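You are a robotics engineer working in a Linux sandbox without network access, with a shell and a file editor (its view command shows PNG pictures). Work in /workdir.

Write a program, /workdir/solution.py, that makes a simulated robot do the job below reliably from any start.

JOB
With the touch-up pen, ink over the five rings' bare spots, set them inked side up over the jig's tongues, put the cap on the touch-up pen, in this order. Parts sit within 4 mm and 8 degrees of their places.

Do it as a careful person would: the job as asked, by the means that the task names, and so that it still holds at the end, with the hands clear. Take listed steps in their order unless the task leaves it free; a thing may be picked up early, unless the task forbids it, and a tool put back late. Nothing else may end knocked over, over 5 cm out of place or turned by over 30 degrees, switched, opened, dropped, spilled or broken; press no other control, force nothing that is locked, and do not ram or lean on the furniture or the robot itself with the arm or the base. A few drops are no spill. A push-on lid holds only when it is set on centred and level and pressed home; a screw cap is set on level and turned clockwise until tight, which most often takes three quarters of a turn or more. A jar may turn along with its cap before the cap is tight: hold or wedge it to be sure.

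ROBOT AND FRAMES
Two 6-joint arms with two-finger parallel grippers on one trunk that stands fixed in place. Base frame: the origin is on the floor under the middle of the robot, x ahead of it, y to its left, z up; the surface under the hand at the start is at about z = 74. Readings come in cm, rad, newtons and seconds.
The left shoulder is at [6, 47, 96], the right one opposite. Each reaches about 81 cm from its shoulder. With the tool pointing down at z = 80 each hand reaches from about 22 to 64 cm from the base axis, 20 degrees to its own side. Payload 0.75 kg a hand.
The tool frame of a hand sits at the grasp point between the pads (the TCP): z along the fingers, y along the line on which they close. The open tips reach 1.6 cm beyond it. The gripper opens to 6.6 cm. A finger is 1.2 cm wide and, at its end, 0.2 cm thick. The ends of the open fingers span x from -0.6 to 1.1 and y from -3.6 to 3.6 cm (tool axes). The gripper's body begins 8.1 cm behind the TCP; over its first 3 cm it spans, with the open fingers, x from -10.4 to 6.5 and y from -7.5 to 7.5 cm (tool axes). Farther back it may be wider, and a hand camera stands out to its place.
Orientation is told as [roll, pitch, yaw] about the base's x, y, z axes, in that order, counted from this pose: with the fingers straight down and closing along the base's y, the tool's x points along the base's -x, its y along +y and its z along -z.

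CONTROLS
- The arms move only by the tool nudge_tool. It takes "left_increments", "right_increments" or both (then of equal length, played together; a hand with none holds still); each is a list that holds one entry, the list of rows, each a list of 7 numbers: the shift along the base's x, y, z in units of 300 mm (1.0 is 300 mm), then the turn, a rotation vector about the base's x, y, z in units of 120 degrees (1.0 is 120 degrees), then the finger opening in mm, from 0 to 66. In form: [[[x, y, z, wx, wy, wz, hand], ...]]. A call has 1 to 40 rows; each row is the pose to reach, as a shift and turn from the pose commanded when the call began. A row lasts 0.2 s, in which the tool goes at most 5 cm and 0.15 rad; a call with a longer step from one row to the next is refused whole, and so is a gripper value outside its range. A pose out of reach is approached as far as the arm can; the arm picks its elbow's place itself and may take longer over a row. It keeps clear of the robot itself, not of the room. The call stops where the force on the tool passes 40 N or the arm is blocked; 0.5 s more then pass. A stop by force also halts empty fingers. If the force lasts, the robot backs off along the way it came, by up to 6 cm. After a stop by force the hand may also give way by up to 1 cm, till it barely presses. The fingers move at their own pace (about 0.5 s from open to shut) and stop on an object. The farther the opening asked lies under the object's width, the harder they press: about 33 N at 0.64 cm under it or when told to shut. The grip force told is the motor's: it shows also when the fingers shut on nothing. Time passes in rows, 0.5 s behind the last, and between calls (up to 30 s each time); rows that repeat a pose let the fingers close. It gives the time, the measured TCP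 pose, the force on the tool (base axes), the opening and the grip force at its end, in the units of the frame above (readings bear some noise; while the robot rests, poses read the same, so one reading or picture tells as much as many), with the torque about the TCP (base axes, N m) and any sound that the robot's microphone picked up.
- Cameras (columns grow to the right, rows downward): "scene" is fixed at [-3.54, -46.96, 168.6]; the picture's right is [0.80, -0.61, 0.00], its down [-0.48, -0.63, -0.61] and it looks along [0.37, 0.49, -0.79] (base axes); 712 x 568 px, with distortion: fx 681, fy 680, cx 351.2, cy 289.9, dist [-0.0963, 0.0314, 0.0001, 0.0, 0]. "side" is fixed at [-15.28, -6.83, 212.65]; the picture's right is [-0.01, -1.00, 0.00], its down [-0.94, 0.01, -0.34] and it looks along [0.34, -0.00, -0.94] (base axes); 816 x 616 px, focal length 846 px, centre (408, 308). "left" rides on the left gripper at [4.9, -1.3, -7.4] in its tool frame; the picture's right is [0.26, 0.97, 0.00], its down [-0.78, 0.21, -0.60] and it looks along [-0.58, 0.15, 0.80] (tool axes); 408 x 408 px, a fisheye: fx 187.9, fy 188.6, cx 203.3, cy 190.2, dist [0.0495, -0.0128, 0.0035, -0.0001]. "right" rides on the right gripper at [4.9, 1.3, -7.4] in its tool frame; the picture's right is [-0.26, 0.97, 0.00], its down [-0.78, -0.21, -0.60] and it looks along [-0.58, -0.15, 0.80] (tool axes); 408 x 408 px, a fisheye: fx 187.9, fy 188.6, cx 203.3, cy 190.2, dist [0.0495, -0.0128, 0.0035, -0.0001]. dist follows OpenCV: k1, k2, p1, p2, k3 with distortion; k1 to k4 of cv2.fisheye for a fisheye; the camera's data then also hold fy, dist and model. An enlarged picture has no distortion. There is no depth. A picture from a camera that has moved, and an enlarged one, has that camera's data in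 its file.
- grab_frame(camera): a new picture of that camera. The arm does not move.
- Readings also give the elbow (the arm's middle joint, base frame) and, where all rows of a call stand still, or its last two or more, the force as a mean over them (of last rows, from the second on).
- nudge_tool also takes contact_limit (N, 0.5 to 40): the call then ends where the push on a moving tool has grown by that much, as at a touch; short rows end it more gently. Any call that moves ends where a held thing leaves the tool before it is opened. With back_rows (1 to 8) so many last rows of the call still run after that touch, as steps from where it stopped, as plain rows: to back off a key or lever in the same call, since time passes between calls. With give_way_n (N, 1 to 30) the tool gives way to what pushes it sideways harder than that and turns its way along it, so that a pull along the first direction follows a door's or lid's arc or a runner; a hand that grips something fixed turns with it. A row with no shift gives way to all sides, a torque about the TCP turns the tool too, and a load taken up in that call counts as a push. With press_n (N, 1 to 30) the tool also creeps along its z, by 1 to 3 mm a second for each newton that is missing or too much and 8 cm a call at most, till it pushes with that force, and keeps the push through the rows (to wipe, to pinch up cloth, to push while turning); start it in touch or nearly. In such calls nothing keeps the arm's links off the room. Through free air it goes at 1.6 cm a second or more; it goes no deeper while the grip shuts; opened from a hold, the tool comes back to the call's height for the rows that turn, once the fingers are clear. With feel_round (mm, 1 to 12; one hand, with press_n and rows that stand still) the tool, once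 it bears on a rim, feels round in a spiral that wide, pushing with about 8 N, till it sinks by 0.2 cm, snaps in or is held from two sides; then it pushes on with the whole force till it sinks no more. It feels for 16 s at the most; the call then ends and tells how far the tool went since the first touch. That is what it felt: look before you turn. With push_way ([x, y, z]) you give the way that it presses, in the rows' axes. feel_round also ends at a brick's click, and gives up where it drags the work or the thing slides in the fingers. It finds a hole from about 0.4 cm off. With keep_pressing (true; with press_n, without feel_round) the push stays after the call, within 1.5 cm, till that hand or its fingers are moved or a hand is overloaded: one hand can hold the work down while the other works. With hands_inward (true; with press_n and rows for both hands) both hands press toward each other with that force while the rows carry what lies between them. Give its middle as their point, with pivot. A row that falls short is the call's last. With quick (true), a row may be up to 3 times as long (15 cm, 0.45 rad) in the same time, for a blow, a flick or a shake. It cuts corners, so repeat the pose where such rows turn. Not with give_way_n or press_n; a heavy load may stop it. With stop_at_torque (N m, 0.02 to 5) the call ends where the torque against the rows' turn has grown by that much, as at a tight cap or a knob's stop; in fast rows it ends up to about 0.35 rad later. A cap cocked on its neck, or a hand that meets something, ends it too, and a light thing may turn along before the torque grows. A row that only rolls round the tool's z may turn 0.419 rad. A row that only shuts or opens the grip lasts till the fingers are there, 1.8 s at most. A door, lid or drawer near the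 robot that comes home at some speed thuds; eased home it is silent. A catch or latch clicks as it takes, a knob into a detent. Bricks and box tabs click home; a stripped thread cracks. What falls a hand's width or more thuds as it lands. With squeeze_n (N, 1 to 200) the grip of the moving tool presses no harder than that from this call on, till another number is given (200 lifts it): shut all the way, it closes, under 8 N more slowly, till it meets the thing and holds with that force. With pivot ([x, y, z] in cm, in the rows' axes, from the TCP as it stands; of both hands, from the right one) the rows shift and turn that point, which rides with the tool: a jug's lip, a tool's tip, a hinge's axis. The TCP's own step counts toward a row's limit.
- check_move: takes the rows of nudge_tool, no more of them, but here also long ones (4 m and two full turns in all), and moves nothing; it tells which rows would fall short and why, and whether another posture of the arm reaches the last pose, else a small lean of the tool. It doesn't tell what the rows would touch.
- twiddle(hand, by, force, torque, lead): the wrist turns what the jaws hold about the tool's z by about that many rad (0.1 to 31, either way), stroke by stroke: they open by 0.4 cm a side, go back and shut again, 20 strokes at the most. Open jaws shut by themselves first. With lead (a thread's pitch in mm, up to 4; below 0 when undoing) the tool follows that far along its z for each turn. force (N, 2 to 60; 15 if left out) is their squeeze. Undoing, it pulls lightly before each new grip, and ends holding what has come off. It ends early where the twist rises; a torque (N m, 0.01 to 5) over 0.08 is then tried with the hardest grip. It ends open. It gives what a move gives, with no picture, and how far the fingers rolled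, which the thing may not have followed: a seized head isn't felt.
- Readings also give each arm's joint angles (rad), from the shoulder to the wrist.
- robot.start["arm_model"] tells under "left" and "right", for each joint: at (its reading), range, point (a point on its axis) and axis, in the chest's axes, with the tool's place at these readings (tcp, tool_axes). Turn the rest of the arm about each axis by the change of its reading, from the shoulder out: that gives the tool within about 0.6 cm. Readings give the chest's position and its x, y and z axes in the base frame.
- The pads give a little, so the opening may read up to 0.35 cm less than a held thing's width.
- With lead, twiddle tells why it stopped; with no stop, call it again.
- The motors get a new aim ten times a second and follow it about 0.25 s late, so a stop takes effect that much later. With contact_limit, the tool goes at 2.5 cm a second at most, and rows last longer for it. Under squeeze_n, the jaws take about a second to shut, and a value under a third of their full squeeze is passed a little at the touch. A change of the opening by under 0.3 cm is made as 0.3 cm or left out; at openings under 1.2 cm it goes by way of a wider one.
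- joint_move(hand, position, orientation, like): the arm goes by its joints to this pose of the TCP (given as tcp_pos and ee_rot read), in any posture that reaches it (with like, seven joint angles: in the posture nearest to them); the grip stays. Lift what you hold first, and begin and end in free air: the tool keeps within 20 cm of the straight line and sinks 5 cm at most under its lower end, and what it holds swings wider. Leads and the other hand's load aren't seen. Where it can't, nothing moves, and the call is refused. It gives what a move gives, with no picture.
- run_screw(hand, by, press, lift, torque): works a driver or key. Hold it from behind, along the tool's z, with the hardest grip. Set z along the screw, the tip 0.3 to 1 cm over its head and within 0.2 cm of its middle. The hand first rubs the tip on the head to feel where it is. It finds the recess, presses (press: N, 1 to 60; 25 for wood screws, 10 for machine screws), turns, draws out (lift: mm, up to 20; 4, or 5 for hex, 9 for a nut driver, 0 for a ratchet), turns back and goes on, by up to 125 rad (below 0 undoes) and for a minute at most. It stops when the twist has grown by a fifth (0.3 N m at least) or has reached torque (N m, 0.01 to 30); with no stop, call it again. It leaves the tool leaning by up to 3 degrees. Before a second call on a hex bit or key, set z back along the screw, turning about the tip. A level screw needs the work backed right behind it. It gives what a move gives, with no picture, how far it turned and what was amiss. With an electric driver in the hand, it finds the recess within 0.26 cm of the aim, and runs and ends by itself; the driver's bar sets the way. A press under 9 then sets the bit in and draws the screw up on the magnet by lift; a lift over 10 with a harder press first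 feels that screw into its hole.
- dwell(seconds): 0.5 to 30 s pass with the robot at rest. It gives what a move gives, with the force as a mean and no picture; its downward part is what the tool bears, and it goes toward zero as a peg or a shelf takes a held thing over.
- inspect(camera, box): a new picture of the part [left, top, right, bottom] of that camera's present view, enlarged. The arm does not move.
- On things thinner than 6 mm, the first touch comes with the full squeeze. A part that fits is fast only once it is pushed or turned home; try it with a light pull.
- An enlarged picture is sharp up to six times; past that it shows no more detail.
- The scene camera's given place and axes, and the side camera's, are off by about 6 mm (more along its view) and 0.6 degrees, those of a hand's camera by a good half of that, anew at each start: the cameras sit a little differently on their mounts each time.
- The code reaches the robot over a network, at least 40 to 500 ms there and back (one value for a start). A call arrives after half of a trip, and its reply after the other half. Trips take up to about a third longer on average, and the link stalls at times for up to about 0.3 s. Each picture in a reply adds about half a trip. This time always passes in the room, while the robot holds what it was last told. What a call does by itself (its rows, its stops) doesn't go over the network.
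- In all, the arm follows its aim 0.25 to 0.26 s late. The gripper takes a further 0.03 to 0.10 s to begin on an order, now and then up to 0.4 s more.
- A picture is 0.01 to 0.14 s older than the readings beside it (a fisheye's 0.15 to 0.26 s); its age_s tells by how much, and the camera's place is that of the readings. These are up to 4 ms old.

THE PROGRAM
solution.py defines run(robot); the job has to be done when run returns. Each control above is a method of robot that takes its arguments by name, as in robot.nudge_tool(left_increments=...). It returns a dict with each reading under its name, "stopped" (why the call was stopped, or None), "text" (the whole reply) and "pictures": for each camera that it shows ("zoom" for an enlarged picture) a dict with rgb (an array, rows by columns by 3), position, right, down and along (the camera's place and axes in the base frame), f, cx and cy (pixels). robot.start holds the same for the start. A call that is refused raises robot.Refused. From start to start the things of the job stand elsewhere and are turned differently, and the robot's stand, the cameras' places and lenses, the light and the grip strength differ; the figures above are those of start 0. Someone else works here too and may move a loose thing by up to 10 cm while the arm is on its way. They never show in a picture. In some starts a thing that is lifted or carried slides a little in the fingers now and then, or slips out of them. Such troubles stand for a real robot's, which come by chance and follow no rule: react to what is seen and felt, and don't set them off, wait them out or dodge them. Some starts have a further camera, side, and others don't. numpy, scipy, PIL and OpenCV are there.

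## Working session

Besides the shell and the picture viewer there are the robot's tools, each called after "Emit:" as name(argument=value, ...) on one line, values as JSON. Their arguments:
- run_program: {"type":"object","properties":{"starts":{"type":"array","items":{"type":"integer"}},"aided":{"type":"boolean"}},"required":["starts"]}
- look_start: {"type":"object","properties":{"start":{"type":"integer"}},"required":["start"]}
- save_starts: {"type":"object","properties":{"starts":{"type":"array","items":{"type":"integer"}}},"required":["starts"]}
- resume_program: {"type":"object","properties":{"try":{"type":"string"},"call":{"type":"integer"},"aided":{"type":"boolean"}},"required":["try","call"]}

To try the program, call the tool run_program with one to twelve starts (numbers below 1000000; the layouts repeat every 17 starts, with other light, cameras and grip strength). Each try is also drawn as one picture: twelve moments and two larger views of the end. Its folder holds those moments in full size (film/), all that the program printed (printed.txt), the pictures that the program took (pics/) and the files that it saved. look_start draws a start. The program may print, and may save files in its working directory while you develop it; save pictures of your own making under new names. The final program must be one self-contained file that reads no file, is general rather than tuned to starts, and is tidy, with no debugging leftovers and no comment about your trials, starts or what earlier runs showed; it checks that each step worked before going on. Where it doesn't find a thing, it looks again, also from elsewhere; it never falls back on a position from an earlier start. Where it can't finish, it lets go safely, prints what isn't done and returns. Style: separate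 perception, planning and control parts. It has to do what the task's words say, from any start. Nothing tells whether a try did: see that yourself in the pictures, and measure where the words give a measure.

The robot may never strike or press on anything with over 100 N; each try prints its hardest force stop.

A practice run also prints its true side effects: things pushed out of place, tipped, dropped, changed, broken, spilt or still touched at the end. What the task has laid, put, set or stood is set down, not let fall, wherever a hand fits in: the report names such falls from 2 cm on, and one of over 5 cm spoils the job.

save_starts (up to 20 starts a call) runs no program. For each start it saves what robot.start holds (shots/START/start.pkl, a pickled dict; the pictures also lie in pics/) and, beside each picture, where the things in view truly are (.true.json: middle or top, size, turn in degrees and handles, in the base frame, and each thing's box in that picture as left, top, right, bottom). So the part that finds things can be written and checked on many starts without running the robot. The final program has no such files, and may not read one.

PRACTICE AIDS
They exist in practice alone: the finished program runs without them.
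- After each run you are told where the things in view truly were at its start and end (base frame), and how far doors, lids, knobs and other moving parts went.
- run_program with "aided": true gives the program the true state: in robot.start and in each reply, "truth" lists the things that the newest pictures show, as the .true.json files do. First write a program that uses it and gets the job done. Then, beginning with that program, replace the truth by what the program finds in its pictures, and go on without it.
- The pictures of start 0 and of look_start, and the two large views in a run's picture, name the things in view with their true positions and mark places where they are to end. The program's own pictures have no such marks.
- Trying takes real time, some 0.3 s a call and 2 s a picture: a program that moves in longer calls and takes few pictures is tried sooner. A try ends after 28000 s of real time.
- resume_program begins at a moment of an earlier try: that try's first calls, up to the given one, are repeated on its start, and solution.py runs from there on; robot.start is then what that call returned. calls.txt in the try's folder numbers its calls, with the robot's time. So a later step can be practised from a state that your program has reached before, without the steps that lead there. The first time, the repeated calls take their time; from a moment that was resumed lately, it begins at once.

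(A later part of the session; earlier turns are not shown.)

Emit:
run_program(starts=[0], aided=true)

```text
start 0: the program ran to its end; ended at 3 s after 17 calls; force stops 0; side effects: none; picture: runs/002_start0/film.png
truly, at the start (base frame, cm): touch-up pen middle [40.3, -33.3, 81.7], turned -101.0 degrees; drying jig middle [43.4, 4.0, 75.5], turned -90.0 degrees; coated ring middle [32.3, 22.8, 74.2], turned -115.0 degrees; coated ring middle [33.2, -17.9, 74.2], turned -4.0 degrees; coated ring middle [33.6, 5.6, 74.2], turned 152.0 degrees; coated ring middle [26.1, -3.3, 74.2], turned -51.0 degrees; coated ring middle [26.0, -19.6, 74.2], turned -13.0 degrees; pen holder middle [41.1, -30.1, 77.3], turned -101.0 degrees; pen cap middle [41.6, -27.2, 76.5], turned -101.0 degrees; ring bundle middle [39.6, -64.0, 76.1], turned -75.0 degrees
truly, at the end (base frame, cm): touch-up pen middle [40.3, -33.3, 81.7], turned -101.0 degrees; drying jig middle [43.4, 4.0, 75.5], turned -90.0 degrees; coated ring middle [32.3, 22.8, 74.2], turned -115.0 degrees; coated ring middle [33.2, -17.9, 74.2], turned -4.0 degrees; coated ring middle [33.6, 5.6, 74.2], turned 152.0 degrees; coated ring middle [26.1, -3.3, 74.2], turned -51.0 degrees; coated ring middle [26.0, -19.6, 74.2], turned -13.0 degrees; pen holder middle [41.1, -30.1, 77.3], turned -101.0 degrees; pen cap middle [41.6, -27.2, 76.5], turned -101.0 degrees; ring bundle middle [39.6, -64.0, 76.1], turned -75.0 degrees
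6, 3)}}
5.83 times; it has an f, cx and cy of its own
{'zoom': {'position': array([-15.28,  -6.83, 212.65]), 'right': array([-0.0142, -0.9999,  0.    ]), 'down': array([-0.9389,  0.0133, -0.3438]), 'along': array([ 0.3438, -0.0049, -0.939 ]), 'f': 4932.3, 'cx': 862.6, 'cy': 1054.1, 'age_s': 0.096, 'rgb': (616, 816, 3)}}
5.83 times; it has an f, cx and cy of its own
{'zoom': {'position': array([-15.28,  -6.83, 212.65]), 'right': array([-0.0142, -0.9999,  0.    ]), 'down': array([-0.9389,  0.0133, -0.3438]), 'along': array([ 0.3438, -0.0049, -0.939 ]), 'f': 4932.3, 'cx': 454.6, 'cy': 529.5, 'age_s': 0.106, 'rgb': (616, 816, 3)}}
5.83 times; it has an f, cx and cy of its own
{'zoom': {'position': array([-15.28,  -6.83, 212.65]), 'right': array([-0.0142, -0.9999,  0.    ]), 'down': array([-0.9389,  0.0133, -0.3438]), 'along': array([ 0.3438, -0.0049, -0.939 ]), 'f': 4932.3, 'cx': -361.4, 'cy': 529.5, 'age_s': 0.096, 'rgb': (616, 816, 3)}}
5.83 times; it has an f, cx and cy of its own
{'zoom': {'position': array([-15.28,  -6.83, 212.65]), 'right': array([-0.0142, -0.9999,  0.    ]), 'down': array([-0.9389,  0.0133, -0.3438]), 'along': array([ 0.3438, -0.0049, -0.939 ]), 'f': 4932.3, 'cx': 46.6, 'cy': 121.5, 'age_s': 0.106, 'rgb': (616, 816, 3)}}
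3.75 times; it has an f, cx and cy of its own
{'zoom': {'position': array([ 24.1 ,   2.1 , 114.32]), 'right': array([-0.2532,  0.9674,  0.0113]), 'down': array([0.7784, 0.1967, 0.5961]), 'along': array([ 0.5744,  0.1597, -0.8028]), 'f': 705.3, 'cx': 341.5, 'cy': 724.3, 'age_s': 0.211, 'rgb': (408, 408, 3)}}
2.29 times; it has an f, cx and cy of its own
{'zoom': {'position': array([ 24.1 ,   2.1 , 114.31]), 'right': array([-0.2532,  0.9674,  0.0114]), 'down': array([0.7784, 0.1967, 0.5961]), 'along': array([ 0.5744,  0.1598, -0.8028]), 'f': 430.8, 'cx': 702.9, 'cy': 466.6, 'age_s': 0.224, 'rgb': (408, 408, 3)}}
3.18 times; it has an f, cx and cy of its own
{'zoom': {'position': array([ 24.1 ,   2.1 , 114.31]), 'right': array([-0.2532,  0.9674,  0.0114]), 'down': array([0.7784, 0.1967, 0.5961]), 'along': array([ 0.5744,  0.1598, -0.8028]), 'f': 597.3, 'cx': 179.7, 'cy': 307.0, 'age_s': 0.204, 'rgb': (408, 408, 3)}}
4.02 times; it has an f, cx and cy of its own
{'zoom': {'position': array([ 33.26, -40.01, 118.63]), 'right': array([ 0.2562,  0.9666, -0.0072]), 'down': array([ 0.78  , -0.2024,  0.5921]), 'along': array([ 0.5708, -0.1572, -0.8059]), 'f': 754.5, 'cx': -39.7, 'cy': 656.0, 'age_s': 0.248, 'rgb': (408, 408, 3)}}
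```

```bash
cd /workdir; ls runs runs/002_start0 runs/002_start0/*/; head -c 3000 runs/002_start0/printed.txt; cat runs/002_start0/calls.txt | head; mkdir -p tools; cat > tools/mont.py <<'EOF'
import sys
from PIL import Image, ImageDraw
def mont(files,out,cols=3,size=None,label=True):
    ims=[Image.open(f).convert('RGB') if isinstance(f,str) else Image.fromarray(f) for f in files]
    if size: ims=[im.resize((size,int(size*im.height/im.width)),Image.LANCZOS) for im in ims]
    w=max(i.width for i in ims);h=max(i.height for i in ims)
    rows=(len(ims)+cols-1)//cols
    W=Image.new('RGB',(cols*w,rows*h))
    d=ImageDraw.Draw(W)
    for k,im in enumerate(ims):
        W.paste(im,((k%cols)*w,(k//cols)*h))
        if label and isinstance(files[k],str): d.text(((k%cols)*w+3,(k//cols)*h+3),files[k].split('/')[-1],fill=(255,0,0))
    W.save(out)
if __name__=='__main__':
    mont(sys.argv[4:],sys.argv[1],int(sys.argv[2]),int(sys.argv[3]) or None)
EOF
python3 tools/mont.py /tmp/m.png 3 0 $(ls runs/002_start0/pics/*zoom.png | head -6); python3 tools/mont.py /tmp/m2.png 3 660 $(ls runs/002_start0/pics/*zoom.png | tail -n +7)
```

```text
runs:
002_start0

runs/002_start0:
calls.txt
film
film.png
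pics
printed.txt
solution.py

runs/002_start0/film/:
00_0s.png
01_0s.png
02_0s.png
03_0s.png
04_0s.png
05_0s.png
06_3s.png
07_3s.png
08_3s.png
09_3s.png
10_3s.png
11_3s.png

runs/002_start0/pics/:
000_left.json
000_left.png
000_right.json
000_right.png
000_scene.json
000_scene.png
000_side.json
000_side.png
001_zoom.json
001_zoom.png
002_zoom.json
002_zoom.png
003_zoom.json
003_zoom.png
004_zoom.json
004_zoom.png
005_zoom.json
005_zoom.png
006_zoom.json
006_zoom.png
007_zoom.json
007_zoom.png
008_zoom.json
008_zoom.png
009_zoom.json
009_zoom.png
010_zoom.json
010_zoom.png
011_zoom.json
011_zoom.png
012_zoom.json
012_zoom.png
013_zoom.json
013_zoom.png
014_zoom.json
014_zoom.png
015_zoom.json
015_zoom.png
016_zoom.json
016_zoom.png
017_zoom.json
017_zoom.png
dict_keys(['stopped', 'text', 'time_s', 'left_tcp_pos', 'left_ee_rot', 'left_wrist_force', 'left_torque', 'left_gripper_width', 'left_grasp_force', 'left_joint angles', 'left_elbow', 'right_tcp_pos', 'right_ee_rot', 'right_wrist_force', 'right_torque', 'right_gripper_width', 'right_grasp_force', 'right_joint angles', 'right_elbow', 'chest position', 'chest axes', 'truth', 'pictures', 'arm_model'])
[{'name': 'touch-up pen', 'centre': [40.3, -33.3, 81.7], 'size': [1.6, 1.3, 14.1], 'yaw': -101.0, 'tilt': 178, 'foot_top_z': [74.6, 88.7]}, {'name': 'drying jig', 'centre': [43.4, 4.0, 75.5], 'size': [41.0, 7.5, 3.0], 'yaw': -90.0, 'tilt': 0, 'foot_top_z': [74.0, 77.0]}, {'name': 'coated ring', 'centre': [32.3, 22.8, 74.2], 'size': [5.4, 3.5, 0.5], 'yaw': -115.0, 'tilt': 0, 'foot_top_z': [74.0, 74.5]}, {'name': 'coated ring', 'centre': [33.2, -17.9, 74.2], 'size': [5.4, 3.5, 0.5], 'yaw': -4.0, 'tilt': 0, 'foot_top_z': [74.0, 74.5]}, {'name': 'coated ring', 'centre': [33.6, 5.6, 74.2], 'size': [5.4, 3.5, 0.5], 'yaw': 152.0, 'tilt':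 0, 'foot_top_z': [74.0, 74.5]}, {'name': 'coated ring', 'centre': [26.1, -3.3, 74.2], 'size': [5.4, 3.5, 0.5], 'yaw': -51.0, 'tilt': 0, 'foot_top_z': [74.0, 74.5]}, {'name': 'coated ring', 'centre': [26.0, -19.6, 74.2], 'size': [5.4, 3.5, 0.5], 'yaw': -13.0, 'tilt': 0, 'foot_top_z': [74.0, 74.5]}, {'name': 'pen holder', 'centre': [41.1, -30.1, 77.3], 'size': [11.0, 6.0, 6.6], 'yaw': -101.0, 'tilt': 0, 'foot_top_z': [74.0, 80.6]}, {'name': 'pen cap', 'centre': [41.6, -27.2, 76.5], 'size': [1.6, 1.3, 4.1], 'yaw': -101.0, 'tilt': 180, 'foot_top_z': [74.5, 78.6]}, {'name': 'ring bundle', 'centre': [39.6, -64.0, 76.1], 'size': [5.4, 3.5, 4.2], 'yaw': -75.0, 'tilt': 0, 'foot_top_z': [74.0, 78.2]}]
['Refused', 'start']
2.91 times; it has an f, cx and cy of its own
{'zoom': {'position': array([ -3.54, -46.96, 168.6 ]), 'right': array([ 0.795 , -0.6066,  0.    ]), 'down': array([-0.4804, -0.6297, -0.6105]), 'along': array([ 0.3703,  0.4853, -0.792 ]), 'f': 1979.5, 'cx': -11.4, 'cy': 774.4, 'age_s': 0.11, 'rgb': (571, 712, 3)}}
3.32 times; it has an f, cx and cy of its own
{'zoom': {'position': array([ -3.54, -46.96, 168.6 ]), 'right': array([ 0.795 , -0.6066,  0.    ]), 'down': array([-0.4804, -0.6297, -0.6105]), 'along': array([ 0.3703,  0.4853, -0.792 ]), 'f': 2258.9, 'cx': 74.9, 'cy': 537.1, 'age_s': 0.09, 'rgb': (571, 712, 3)}}
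5.65 times; it has an f, cx and cy of its own
{'zoom': {'position': array([ -3.54, -46.96, 168.6 ]), 'right': array([ 0.795 , -0.6066,  0.    ]), 'down': array([-0.4804, -0.6297, -0.6105]), 'along': array([ 0.3703,  0.4853, -0.792 ]), 'f': 3845.4, 'cx': -177.0, 'cy': -170.5, 'age_s': 0.07, 'rgb': (571, 712, 3)}}
5.48 times; it has an f, cx and cy of its own
{'zoom': {'position': array([ -3.54, -46.96, 168.6 ]), 'right': array([ 0.795 , -0.6066,  0.    ]), 'down': array([-0.4804, -0.6297, -0.6105]), 'along': array([ 0.3703,  0.4853, -0.792 ]), 'f': 3732.1, 'cx': -640.1, 'cy': -663.0, 'age_s': 0.11, 'rgb': (571 0.1 s inspect
2 0.3 s inspect
3 0.5 s inspect
4 0.7 s inspect
5 0.9 s inspect
6 1.1 s inspect
7 1.3 s inspect
8 1.5 s inspect
9 1.7 s inspect
10 1.9 s inspect
```

View /tmp/m.png

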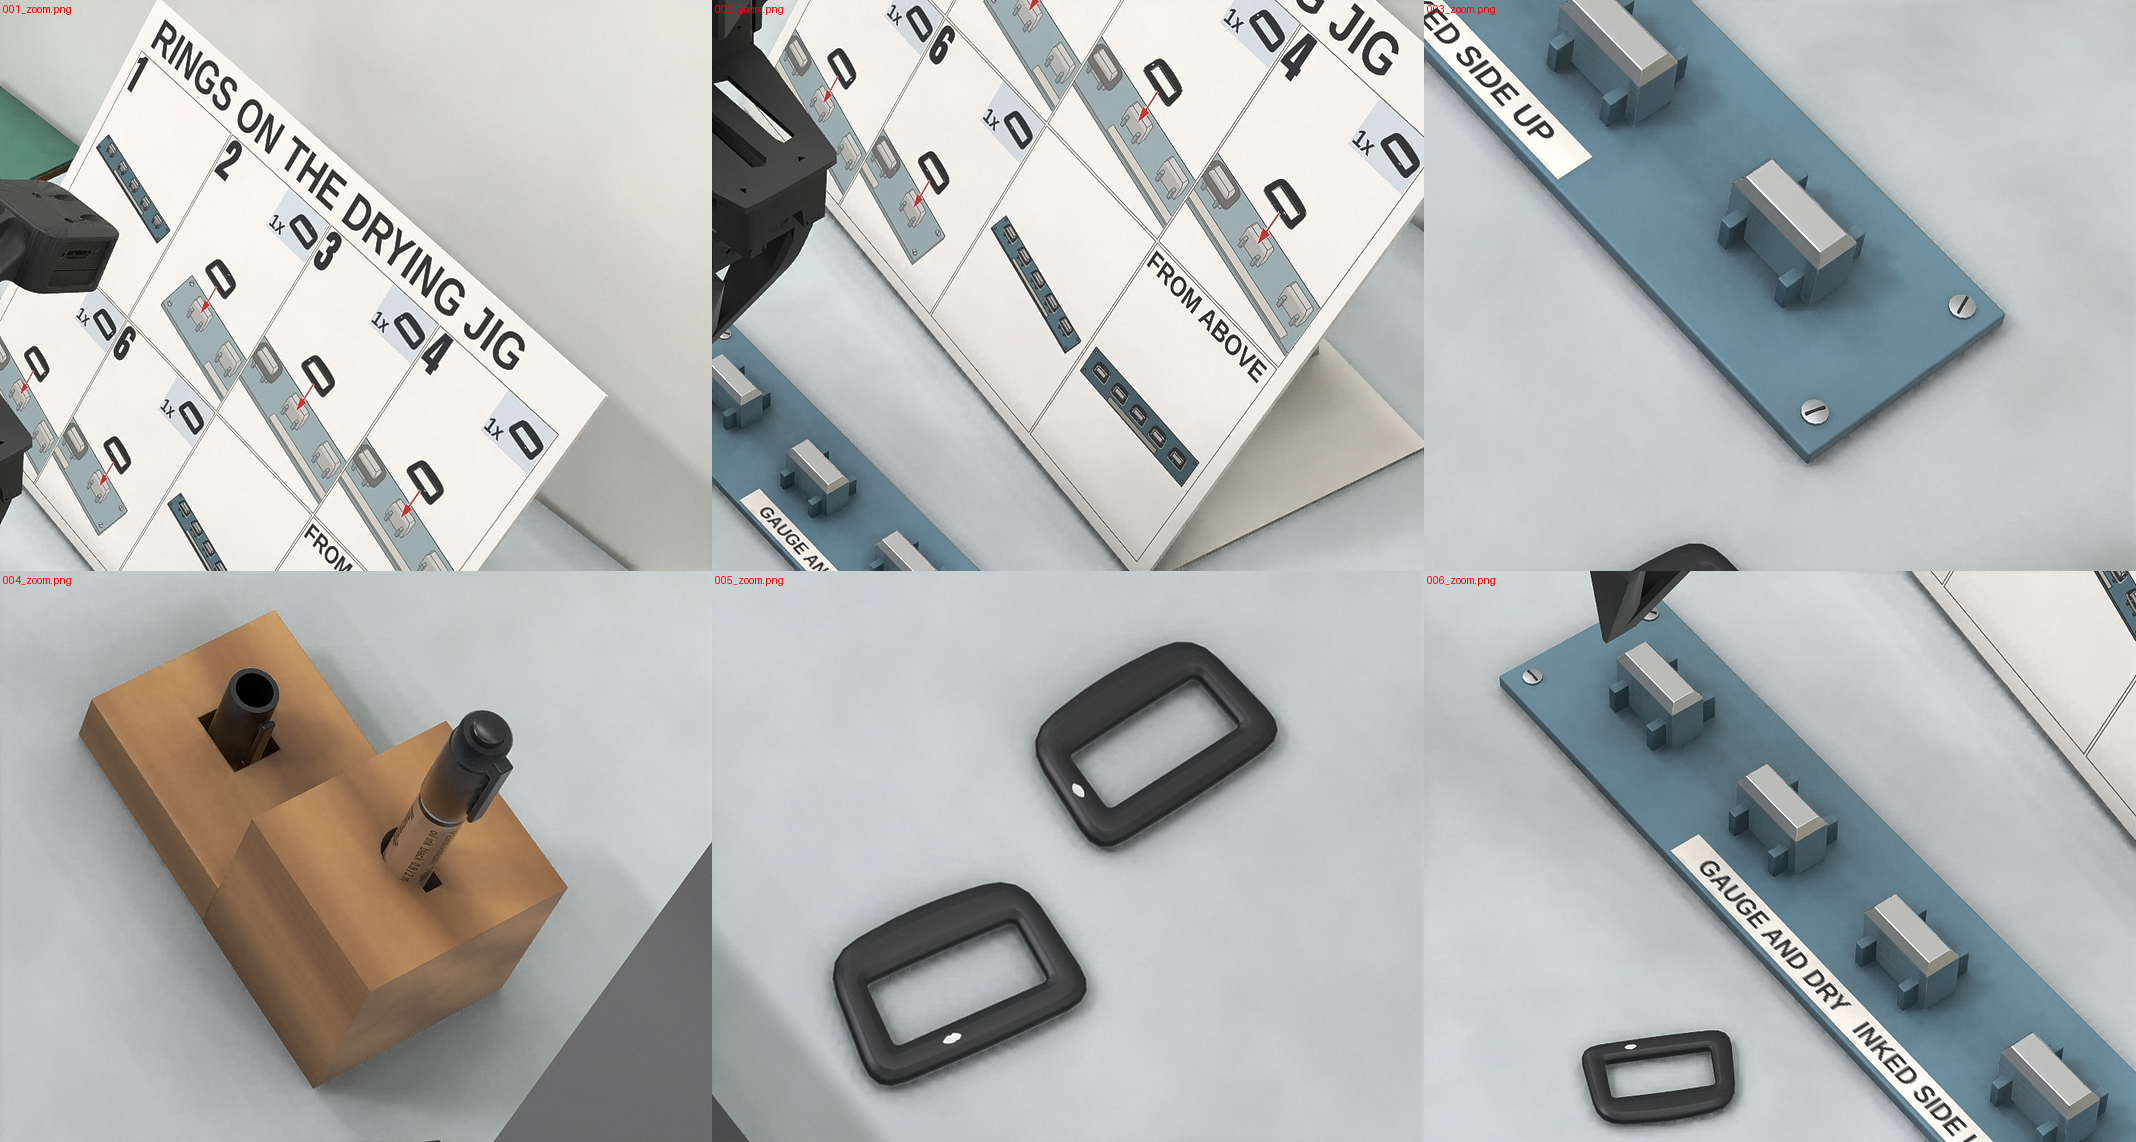

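View /tmp/m2.png

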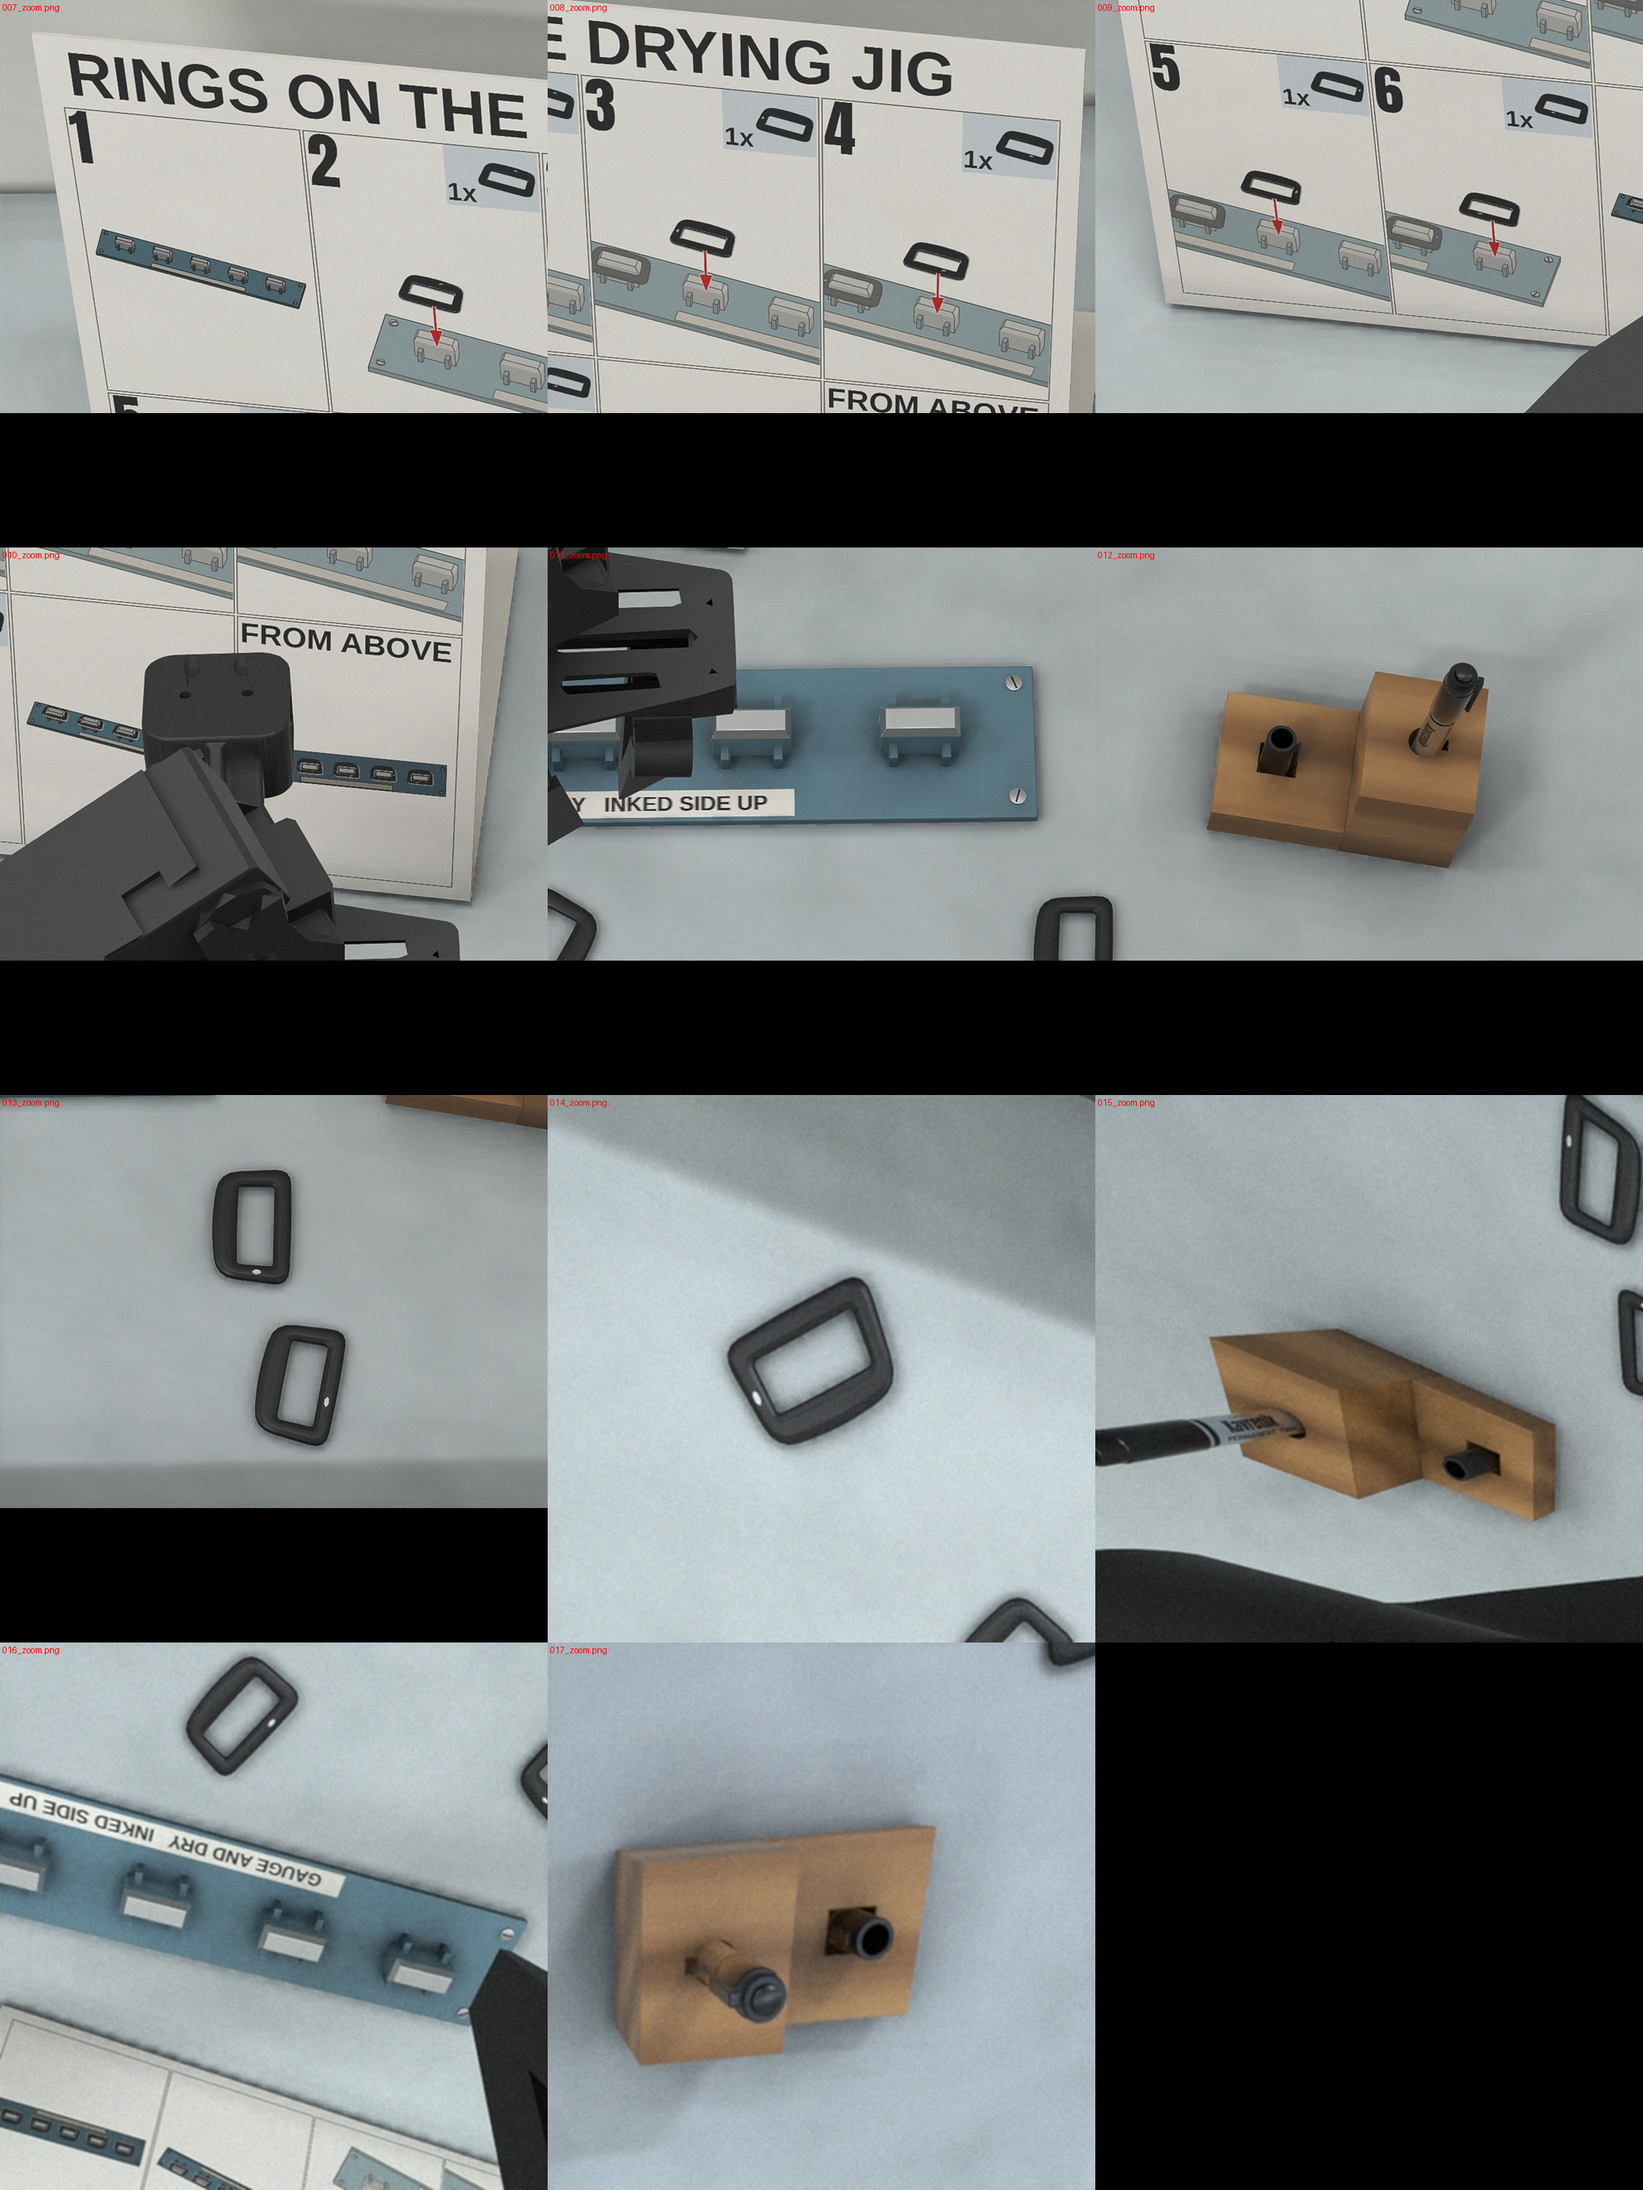

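```bash
cd /workdir; cat > solution.py <<'EOF'
import numpy as np, pickle, os, time
from scipy.spatial.transform import Rotation as Rot
def run(robot):
    print(os.getcwd(), os.listdir('.'), os.path.exists('/workdir/tools/mont.py'))
    def show(r):
        print(r['text']); print({k:v for k,v in r.items() if k not in('text','pictures','truth')}); print(list(r.get('pictures',{}))); print('----')
    # card close-ups
    r=robot.nudge_tool(left_increments=[[[0,0.1*k/1.0*0.5,0,0,0,0,66] for k in range(1,16)]])
    show(r)
    r=robot.check_move(left_increments=[[[1,-1,-0.9,0,0,0,66]]]); show(r)
    r=robot.check_move(left_increments=[[[0.8,-0.3,-0.9,0,0,0,66],[0.9,-0.3,-0.9,0,0,0,66]]]); show(r)
    r=robot.dwell(seconds=1); show(r)
    r=robot.grab_frame(camera='left'); show(r)
    r=robot.joint_move(hand='right',position=[38,-25,100],orientation=[0,0,0]); show(r)
    r=robot.dwell(seconds=1); show(r)
    for k in range(12):
        r=robot.nudge_tool(right_increments=[[[1/300,0,0,0,0,0,66]]])
        print(r['time_s'],r['right_tcp_pos'],r['right_ee_rot'],r['right_joint angles'],r['right_wrist_force'])
    for k in range(12):
        r=robot.nudge_tool(right_increments=[[[-1/300,0,0,0,0,0,66]]])
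        print(r['time_s'],r['right_tcp_pos'],r['right_ee_rot'],r['right_joint angles'],r['right_wrist_force'])
    for k in range(8):
        r=robot.nudge_tool(right_increments=[[[0,1/300,0,0,0,0,66]]])
        print(r['time_s'],r['right_tcp_pos'],r['right_ee_rot'],r['right_joint angles'],r['right_wrist_force'])
    for k in range(8):
        r=robot.nudge_tool(right_increments=[[[0,0,-1/300,0,0,0,66]]])
        print(r['time_s'],r['right_tcp_pos'],r['right_ee_rot'],r['right_joint angles'],r['right_wrist_force'])
    for b in ([310,160,380,215],[260,160,330,215],[185,70,255,125],[250,75,320,130]):
        robot.inspect(camera='side',box=b)
EOF
```

```text
(no output)
```

Emit:
run_program(starts=[0], aided=true)

```text
start 0: the program ran to its end; ended at 43 s after 51 calls; force stops 0; side effects: none; picture: runs/003_start0/film.png
truly, at the start (base frame, cm): touch-up pen middle [40.3, -33.3, 81.7], turned -101.0 degrees; drying jig middle [43.4, 4.0, 75.5], turned -90.0 degrees; coated ring middle [32.3, 22.8, 74.2], turned -115.0 degrees; coated ring middle [33.2, -17.9, 74.2], turned -4.0 degrees; coated ring middle [33.6, 5.6, 74.2], turned 152.0 degrees; coated ring middle [26.1, -3.3, 74.2], turned -51.0 degrees; coated ring middle [26.0, -19.6, 74.2], turned -13.0 degrees; pen holder middle [41.1, -30.1, 77.3], turned -101.0 degrees; pen cap middle [41.6, -27.2, 76.5], turned -101.0 degrees; ring bundle middle [39.6, -64.0, 76.1], turned -75.0 degrees
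truly, at the end (base frame, cm): touch-up pen middle [40.3, -33.3, 81.7], turned -101.0 degrees; drying jig middle [43.4, 4.0, 75.5], turned -90.0 degrees; coated ring middle [32.3, 22.8, 74.2], turned -115.0 degrees; coated ring middle [33.2, -17.9, 74.2], turned -4.0 degrees; coated ring middle [33.6, 5.6, 74.2], turned 152.0 degrees; coated ring middle [26.1, -3.3, 74.2], turned -51.0 degrees; coated ring middle [26.0, -19.6, 74.2], turned -13.0 degrees; pen cap middle [41.6, -27.2, 76.5], turned -101.0 degrees; pen holder middle [41.1, -30.1, 77.3], turned -101.0 degrees; lot basket middle [69.6, -38.0, 77.5], turned -86.0 degrees; drying leaflet middle [65.4, 16.3, 87.3], turned -97.0 degrees
6, 0.003] [0.592, 0.148, 0.0, 1.613, -0.003, 1.403, 0.588] [3.1, 0.8, 2.3]
25.4 [38.54, -25.08, 99.04] [-0.018, 0.019, 0.003] [0.595, 0.148, 0.0, 1.618, -0.003, 1.403, 0.592] [3.7, -0.5, 1.3]
26.3 [38.46, -25.11, 98.96] [-0.02, 0.021, 0.003] [0.595, 0.147, 0.0, 1.62, -0.003, 1.401, 0.592] [3.1, 2.0, 0.6]
27.1 [38.4, -25.06, 98.94] [-0.02, 0.021, 0.003] [0.597, 0.147, 0.0, 1.621, -0.003, 1.401, 0.593] [2.2, 2.6, 0.5]
27.9 [38.21, -25.07, 98.75] [-0.023, 0.026, 0.003] [0.599, 0.147, 0.0, 1.628, -0.003, 1.401, 0.597] [2.5, 2.4, 0.4]
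28.9 [38.19, -25.07, 98.75] [-0.023, 0.026, 0.003] [0.6, 0.147, 0.0, 1.628, -0.003, 1.401, 0.597] [3.0, 1.3, 0.4]
29.7 [38.14, -25.03, 98.74] [-0.023, 0.026, 0.003] [0.602, 0.147, 0.0, 1.63, -0.003, 1.401, 0.599] [1.8, 1.1, -0.8]
30.5 [38.1, -24.95, 98.75] [-0.023, 0.026, 0.003] [0.604, 0.147, 0.0, 1.63, -0.003, 1.401, 0.6] [2.2, 1.5, 0.9]
31.3 [38.01, -24.89, 98.75] [-0.023, 0.026, 0.003] [0.607, 0.145, 0.0, 1.63, -0.003, 1.401, 0.604] [1.0, 0.2, -1.5]
32.2 [37.96, -24.79, 98.77] [-0.023, 0.026, 0.003] [0.609, 0.145, 0.0, 1.63, -0.003, 1.401, 0.606] [2.2, 1.4, -0.4]
33.0 [37.94, -24.76, 98.78] [-0.023, 0.026, 0.003] [0.611, 0.145, 0.0, 1.63, -0.003, 1.401, 0.607] [0.8, -0.6, -1.1]
33.9 [37.91, -24.7, 98.8] [-0.021, 0.024, 0.003] [0.611, 0.145, 0.0, 1.63, -0.003, 1.401, 0.607] [0.1, -0.4, -1.3]
34.7 [37.9, -24.59, 98.85] [-0.021, 0.022, 0.003] [0.614, 0.145, 0.0, 1.628, -0.003, 1.401, 0.611] [-0.7, -0.5, -1.3]
35.5 [37.91, -24.5, 98.89] [-0.019, 0.022, 0.003] [0.616, 0.145, 0.0, 1.627, -0.003, 1.401, 0.613] [-1.7, -1.4, -1.0]
36.4 [37.91, -24.47, 98.91] [-0.02, 0.021, 0.004] [0.616, 0.145, 0.0, 1.625, -0.003, 1.401, 0.613] [-0.5, -0.2, 0.0]
37.2 [37.88, -24.45, 98.93] [-0.02, 0.021, 0.004] [0.618, 0.145, 0.0, 1.625, -0.003, 1.4, 0.613] [0.2, 0.0, 0.4]
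38.0 [37.92, -24.41, 98.93] [-0.018, 0.018, 0.004] [0.618, 0.145, 0.0, 1.625, -0.003, 1.396, 0.613] [0.5, 0.2, -0.4]
38.9 [37.98, -24.37, 98.94] [-0.016, 0.016, 0.004] [0.618, 0.145, 0.0, 1.627, -0.003, 1.395, 0.614] [1.6, 1.3, 0.6]
39.7 [38.0, -24.36, 98.87] [-0.014, 0.014, 0.004] [0.618, 0.145, 0.0, 1.628, -0.003, 1.389, 0.614] [1.8, 0.1, 1.5]
40.5 [38.03, -24.35, 98.79] [-0.012, 0.012, 0.003] [0.618, 0.145, 0.0, 1.63, -0.003, 1.386, 0.614] [1.7, 0.3, 0.9]
41.4 [38.05, -24.33, 98.77] [-0.012, 0.01, 0.003] [0.618, 0.145, 0.0, 1.63, -0.003, 1.382, 0.614] [1.5, 1.1, 1.3]
42.2 [38.06, -24.29, 98.73] [-0.01, 0.009, 0.003] [0.618, 0.145, 0.0, 1.632, -0.003, 1.379, 0.614] [0.8, 0.7, 0.8]
```

```bash
cd /workdir; d=$(ls -d runs/* | tail -1); ls $d/pics | head -20; head -c 9000 $d/printed.txt
```

```text
000_left.json
000_left.png
000_right.json
000_right.png
000_scene.json
000_scene.png
000_side.json
000_side.png
006_left.json
006_left.png
055_zoom.json
055_zoom.png
057_zoom.json
057_zoom.png
058_zoom.json
058_zoom.png
059_zoom.json
059_zoom.png
/workdir/runs/003_start0 ['.link', 'solution.py', 'printed.txt', 'pics'] True
time_s: 3.6
left_tcp_pos: [28.81, 25.98, 107.22]
left_ee_rot: [0.012, 0.017, -0.001]
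left_wrist_force: [1.6, -1.9, 2.6]
left_torque: [0.06, 0.09, 0.02]
left_gripper_width: 6.6
left_grasp_force: 0.0
left_joint angles: [0.744, -0.148, 0.0, 1.698, 0.003, 1.614, 0.74]
left_elbow: [7.1, 46.01, 126.58]
right_tcp_pos: [37.98, -41.32, 111.28]
right_ee_rot: [-0.005, 0.007, 0.001]
right_wrist_force: [-1.7, -0.7, -0.8]
right_torque: [0.03, -0.06, -0.04]
right_gripper_width: 6.6
right_grasp_force: 0.1
right_joint angles: [0.178, -0.096, 0.0, 1.504, -0.003, 1.742, 0.175]
right_elbow: [8.99, -46.51, 126.4]
left joints allow a turn about the tool's z of: [3.665, -2.269]
chest position: [0.02, -0.0, 96.01]
chest axes: [[1.0, 0.0, 0.0], [0.0, 1.0, 0.0], [0.0, 0.0, 1.0]]
{'stopped': None, 'time_s': 3.6, 'left_tcp_pos': [28.81, 25.98, 107.22], 'left_ee_rot': [0.012, 0.017, -0.001], 'left_wrist_force': [1.6, -1.9, 2.6], 'left_torque': [0.06, 0.09, 0.02], 'left_gripper_width': 6.6, 'left_grasp_force': 0.0, 'left_joint angles': [0.744, -0.148, 0.0, 1.698, 0.003, 1.614, 0.74], 'left_elbow': [7.1, 46.01, 126.58], 'right_tcp_pos': [37.98, -41.32, 111.28], 'right_ee_rot': [-0.005, 0.007, 0.001], 'right_wrist_force': [-1.7, -0.7, -0.8], 'right_torque': [0.03, -0.06, -0.04], 'right_gripper_width': 6.6, 'right_grasp_force': 0.1, 'right_joint angles': [0.178, -0.096, 0.0, 1.504, -0.003, 1.742, 0.175], 'right_elbow': [8.99, -46.51, 126.4], "left joints allow a turn about the tool's z of": [3.665, -2.269], 'chest position': [0.02, -0.0, 96.01], 'chest axes': [[1.0, 0.0, 0.0], [0.0, 1.0, 0.0], [0.0, 0.0, 1.0]]}
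[]
----
left hand would fall short: row 1 (row 1: the arm is stretched; short by 16.5 cm and 0.0 rad; no clear posture reaches the last pose from here)
{'stopped': None, 'left hand would fall short': 'row 1 (row 1: the arm is stretched; short by 16.5 cm and 0.0 rad; no clear posture reaches the last pose from here)'}
[]
----
every row is in reach
{'stopped': None, 'every row is in reach': ''}
[]
----
time_s: 5.5
left_tcp_pos: [28.81, 26.04, 107.16]
left_ee_rot: [0.014, 0.018, -0.002]
left_wrist_force: [2.6, -1.8, 1.0]
left_mean force: [2.54, -2.35, 1.26]
left_torque: [0.07, 0.05, 0.0]
left_gripper_width: 6.6
left_grasp_force: 0.0
left_joint angles: [0.74, -0.15, 0.0, 1.702, 0.003, 1.613, 0.738]
left_elbow: [7.0, 45.99, 126.59]
right_tcp_pos: [37.99, -41.32, 111.29]
right_ee_rot: [-0.005, 0.007, 0.001]
right_wrist_force: [0.2, 0.0, -1.1]
right_mean force: [-0.88, 0.06, -0.87]
right_torque: [-0.01, -0.04, -0.01]
right_gripper_width: 6.6
right_grasp_force: 0.0
right_joint angles: [0.178, -0.096, 0.0, 1.504, -0.003, 1.742, 0.175]
right_elbow: [8.99, -46.51, 126.4]
chest position: [0.02, -0.0, 96.01]
chest axes: [[1.0, 0.0, 0.0], [0.0, 1.0, 0.0], [0.0, 0.0, 1.0]]
{'stopped': None, 'time_s': 5.5, 'left_tcp_pos': [28.81, 26.04, 107.16], 'left_ee_rot': [0.014, 0.018, -0.002], 'left_wrist_force': [2.6, -1.8, 1.0], 'left_mean force': [2.54, -2.35, 1.26], 'left_torque': [0.07, 0.05, 0.0], 'left_gripper_width': 6.6, 'left_grasp_force': 0.0, 'left_joint angles': [0.74, -0.15, 0.0, 1.702, 0.003, 1.613, 0.738], 'left_elbow': [7.0, 45.99, 126.59], 'right_tcp_pos': [37.99, -41.32, 111.29], 'right_ee_rot': [-0.005, 0.007, 0.001], 'right_wrist_force': [0.2, 0.0, -1.1], 'right_mean force': [-0.88, 0.06, -0.87], 'right_torque': [-0.01, -0.04, -0.01], 'right_gripper_width': 6.6, 'right_grasp_force':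 0.0, 'right_joint angles': [0.178, -0.096, 0.0, 1.504, -0.003, 1.742, 0.175], 'right_elbow': [8.99, -46.51, 126.4], 'chest position': [0.02, -0.0, 96.01], 'chest axes': [[1.0, 0.0, 0.0], [0.0, 1.0, 0.0], [0.0, 0.0, 1.0]]}
[]
----
taken
{'stopped': None, 'taken': ''}
['left']
----
time_s: 7.0
left_tcp_pos: [28.8, 26.06, 107.16]
left_ee_rot: [0.012, 0.017, 0.0]
left_wrist_force: [1.9, -3.0, 0.8]
left_torque: [0.07, 0.03, 0.02]
left_gripper_width: 6.6
left_grasp_force: 0.1
left_joint angles: [0.74, -0.15, 0.0, 1.702, 0.003, 1.613, 0.738]
left_elbow: [7.0, 46.12, 126.62]
right_tcp_pos: [38.06, -25.18, 99.97]
right_ee_rot: [-0.007, 0.0, 0.002]
right_wrist_force: [-0.2, 0.7, 2.3]
right_torque: [-0.04, 0.01, 0.01]
right_gripper_width: 6.6
right_grasp_force: 0.2
right_joint angles: [0.6, 0.113, 0.0, 1.632, -0.005, 1.401, 0.599]
right_elbow: [13.71, -41.81, 125.11]
chest position: [0.02, -0.0, 96.01]
chest axes: [[1.0, 0.0, 0.0], [0.0, 1.0, 0.0], [0.0, 0.0, 1.0]]
{'stopped': None, 'time_s': 7.0, 'left_tcp_pos': [28.8, 26.06, 107.16], 'left_ee_rot': [0.012, 0.017, 0.0], 'left_wrist_force': [1.9, -3.0, 0.8], 'left_torque': [0.07, 0.03, 0.02], 'left_gripper_width': 6.6, 'left_grasp_force': 0.1, 'left_joint angles': [0.74, -0.15, 0.0, 1.702, 0.003, 1.613, 0.738], 'left_elbow': [7.0, 46.12, 126.62], 'right_tcp_pos': [38.06, -25.18, 99.97], 'right_ee_rot': [-0.007, 0.0, 0.002], 'right_wrist_force': [-0.2, 0.7, 2.3], 'right_torque': [-0.04, 0.01, 0.01], 'right_gripper_width': 6.6, 'right_grasp_force': 0.2, 'right_joint angles': [0.6, 0.113, 0.0, 1.632, -0.005, 1.401, 0.599], 'right_elbow': [13.71, -41.81, 125.11], 'chest position': [0.02, -0.0, 96.01], 'chest axes': [[1.0, 0.0, 0.0], [0.0, 1.0, 0.0], [0.0, 0.0, 1.0]]}
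[]
----
time_s: 8.6
left_tcp_pos: [28.8, 26.07, 107.16]
left_ee_rot: [0.012, 0.017, 0.0]
left_wrist_force: [1.4, -1.5, 0.5]
left_mean force: [1.9, -1.91, 0.74]
left_torque: [0.04, 0.03, -0.02]
left_gripper_width: 6.6
left_grasp_force: 0.0
left_joint angles: [0.74, -0.15, 0.0, 1.703, 0.003, 1.613, 0.738]
left_elbow: [7.0, 46.12, 126.62]
right_tcp_pos: [37.98, -25.11, 99.9]
right_ee_rot: [-0.007, 0.002, 0.002]
right_wrist_force: [-0.1, 0.0, 1.2]
right_mean force: [0.41, 0.03, 1.63]
right_torque: [-0.02, 0.06, 0.0]
right_gripper_width: 6.6
right_grasp_force: 0.1
right_joint angles: [0.602, 0.113, 0.0, 1.634, -0.005, 1.4, 0.6]
right_elbow: [13.7, -41.7, 125.09]
chest position: [0.02, -0.0, 96.01]
chest axes: [[1.0, 0.0, 0.0], [0.0, 1.0, 0.0], [0.0, 0.0, 1.0]]
{'stopped': None, 'time_s': 8.6, 'left_tcp_pos': [28.8, 26.07, 107.16], 'left_ee_rot': [0.012, 0.017, 0.0], 'left_wrist_force': [1.4, -1.5, 0.5], 'left_mean force': [1.9, -1.91, 0.74], 'left_torque': [0.04, 0.03, -0.02], 'left_gripper_width': 6.6, 'left_grasp_force': 0.0, 'left_joint angles': [0.74, -0.15, 0.0, 1.703, 0.003, 1.613, 0.738], 'left_elbow': [7.0, 46.12, 126.62], 'right_tcp_pos': [37.98, -25.11, 99.9], 'right_ee_rot': [-0.007, 0.002, 0.002], 'right_wrist_force': [-0.1, 0.0, 1.2], 'right_mean force': [0.41, 0.03, 1.63], 'right_torque': [-0.02, 0.06, 0.0], 'right_gripper_width': 6.6, 'right_grasp_force': 0.1, 'right_joint angles': [0.602, 0.113, 0.0, 1.634, -0.005, 1.4, 0.6], 'right_elbow': [13.7, -41.7, 125.09], 'chest position': [0.02, -0.0, 96.01], 'chest axes': [[1.0, 0.0, 0.0], [0.0, 1.0, 0.0], [0.0, 0.0, 1.0]]}
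[]
----
9.4 [37.98, -25.11, 99.86] [-0.007, 0.002, 0.002] [0.602, 0.115, 0.0, 1.634, -0.005, 1.398, 0.6] [1.1, 0.4, 2.1]
10.3 [38.0, -25.1, 99.7] [-0.009, 0.005, 0.002] [0.602, 0.119, 0.0, 1.634, -0.005, 1.398, 0.6] [-1.9, -0.7, -0.7]
11.1 [38.04, -25.12, 99.6] [-0.011, 0.007, 0.002] [0.602, 0.12, 0.0, 1.634, -0.003, 1.4, 0.599] [-2.2, -1.2, -0.6]
11.9 [38.13, -25.08, 99.55] [-0.011, 0.007, 0.002] [0.6, 0.126, 0.0, 1.63, -0.003, 1.4, 0.599] [-3.2, -1.6, -1.9]
12.8 [38.22, -25.06, 99.56] [-0.011, 0.007, 0.002] [0.6, 0.127, 0.0, 1.625, -0.003, 1.4, 0.599] [-2.2, -2.1, -1.8]
13.6 [38.37, -25.07, 99.58] [-0.011, 0.007, 0.002] [0.597, 0.131, 0.0, 1.621, -0.003, 1.401, 0.595] [-2.3, -2.6, -0.9]
14.4 [38.46, -25.05, 99.59] [-0.011, 0.007, 0.002] [0.597, 0.134, 0.0, 1.618, -0.003, 1.403, 0.595] [-2.8, -2.6, -1.9]
15.3 [38.52, -25.14, 99.58] [-0.011, 0.007, 0.002] [0.595, 0.134, 0.0, 1.616, -0.003, 1.403, 0.592] [-1.0, -1.2, 0.4]
16.2 [38.57, -25.13, 99.48] [-0.013, 0.009, 0.002] [0.593, 0.138, 0.0, 1.616, -0.003, 1.403, 0.592] [-2.7, -0.8, -0.6]
17.0 [38.71, -25.06, 99.47] [-0.011, 0.009, 0.002] [0.593, 0.143, 0.0, 1.611, -0.003, 1.403, 0.59] [-3.0, -1.9, -1.2]
17.8 [38.87, -25.13, 99.42] [-0.011, 0.009, 0.004] [0.59, 0.147, 0.0, 1.606, -0.003, 1.403, 0.586] [-3.3, -2.3, -0.9]
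18.6 [38.92, -25.13, 99.4] [-0.011, 0.009, 0.002] [0.588, 0.148, 0.0, 1.606, -0.003, 1.403, 0.586] [-2.5, -1.6, -2.1]
19.5 [38.94, -25.14, 99.4] [-0.011, 0.009, 0.002] [0.588, 0.148, 0.0, 1.604, -0.003, 1.403, 0.586] [-2.0, -0.8, -1.2]
20.3 [38.95, -25.13, 99.41] [-0.011, 0.009, 0.002] [0.588, 0.148, 0.0, 1.604, -0.003, 1.403, 0.586] [-2.2, -2.6, -0.8]
21.3 [38.95, -25.13, 99.41] [-0.011, 0.009, 0.002] [0.588, 0.148, 0.0, 1.604, -0.003, 1.403, 0.585] [0.0, 0.8, 0.5]
22.1 [38.94, -25.13, 99.39] [-0.011, 0.009, 0.002] [0.588, 0.148, 0.0, 1.604, -0.003, 1.403, 0.585] [1.0, 0.0, -0.2]
22.9 [38.92, -25.13, 99.37] [-0.012, 0.01, 0.004] [0.588, 0.148, 0.0, 1.606, -0.003, 1.403, 0.585] [1.7, 2.4, 1.8]
23.8 [38.8, -25.06, 99.29] [-0.012, 0.012, 0.004] [0.592, 0.148, 0.0, 1.607, -0.003, 1.403, 0.588] [1.6, 0.3, 0.6]
24.6 [38.68, -25.12, 99.13] [-0.016, 0.016, 0.003] [0.592, 0.1
```

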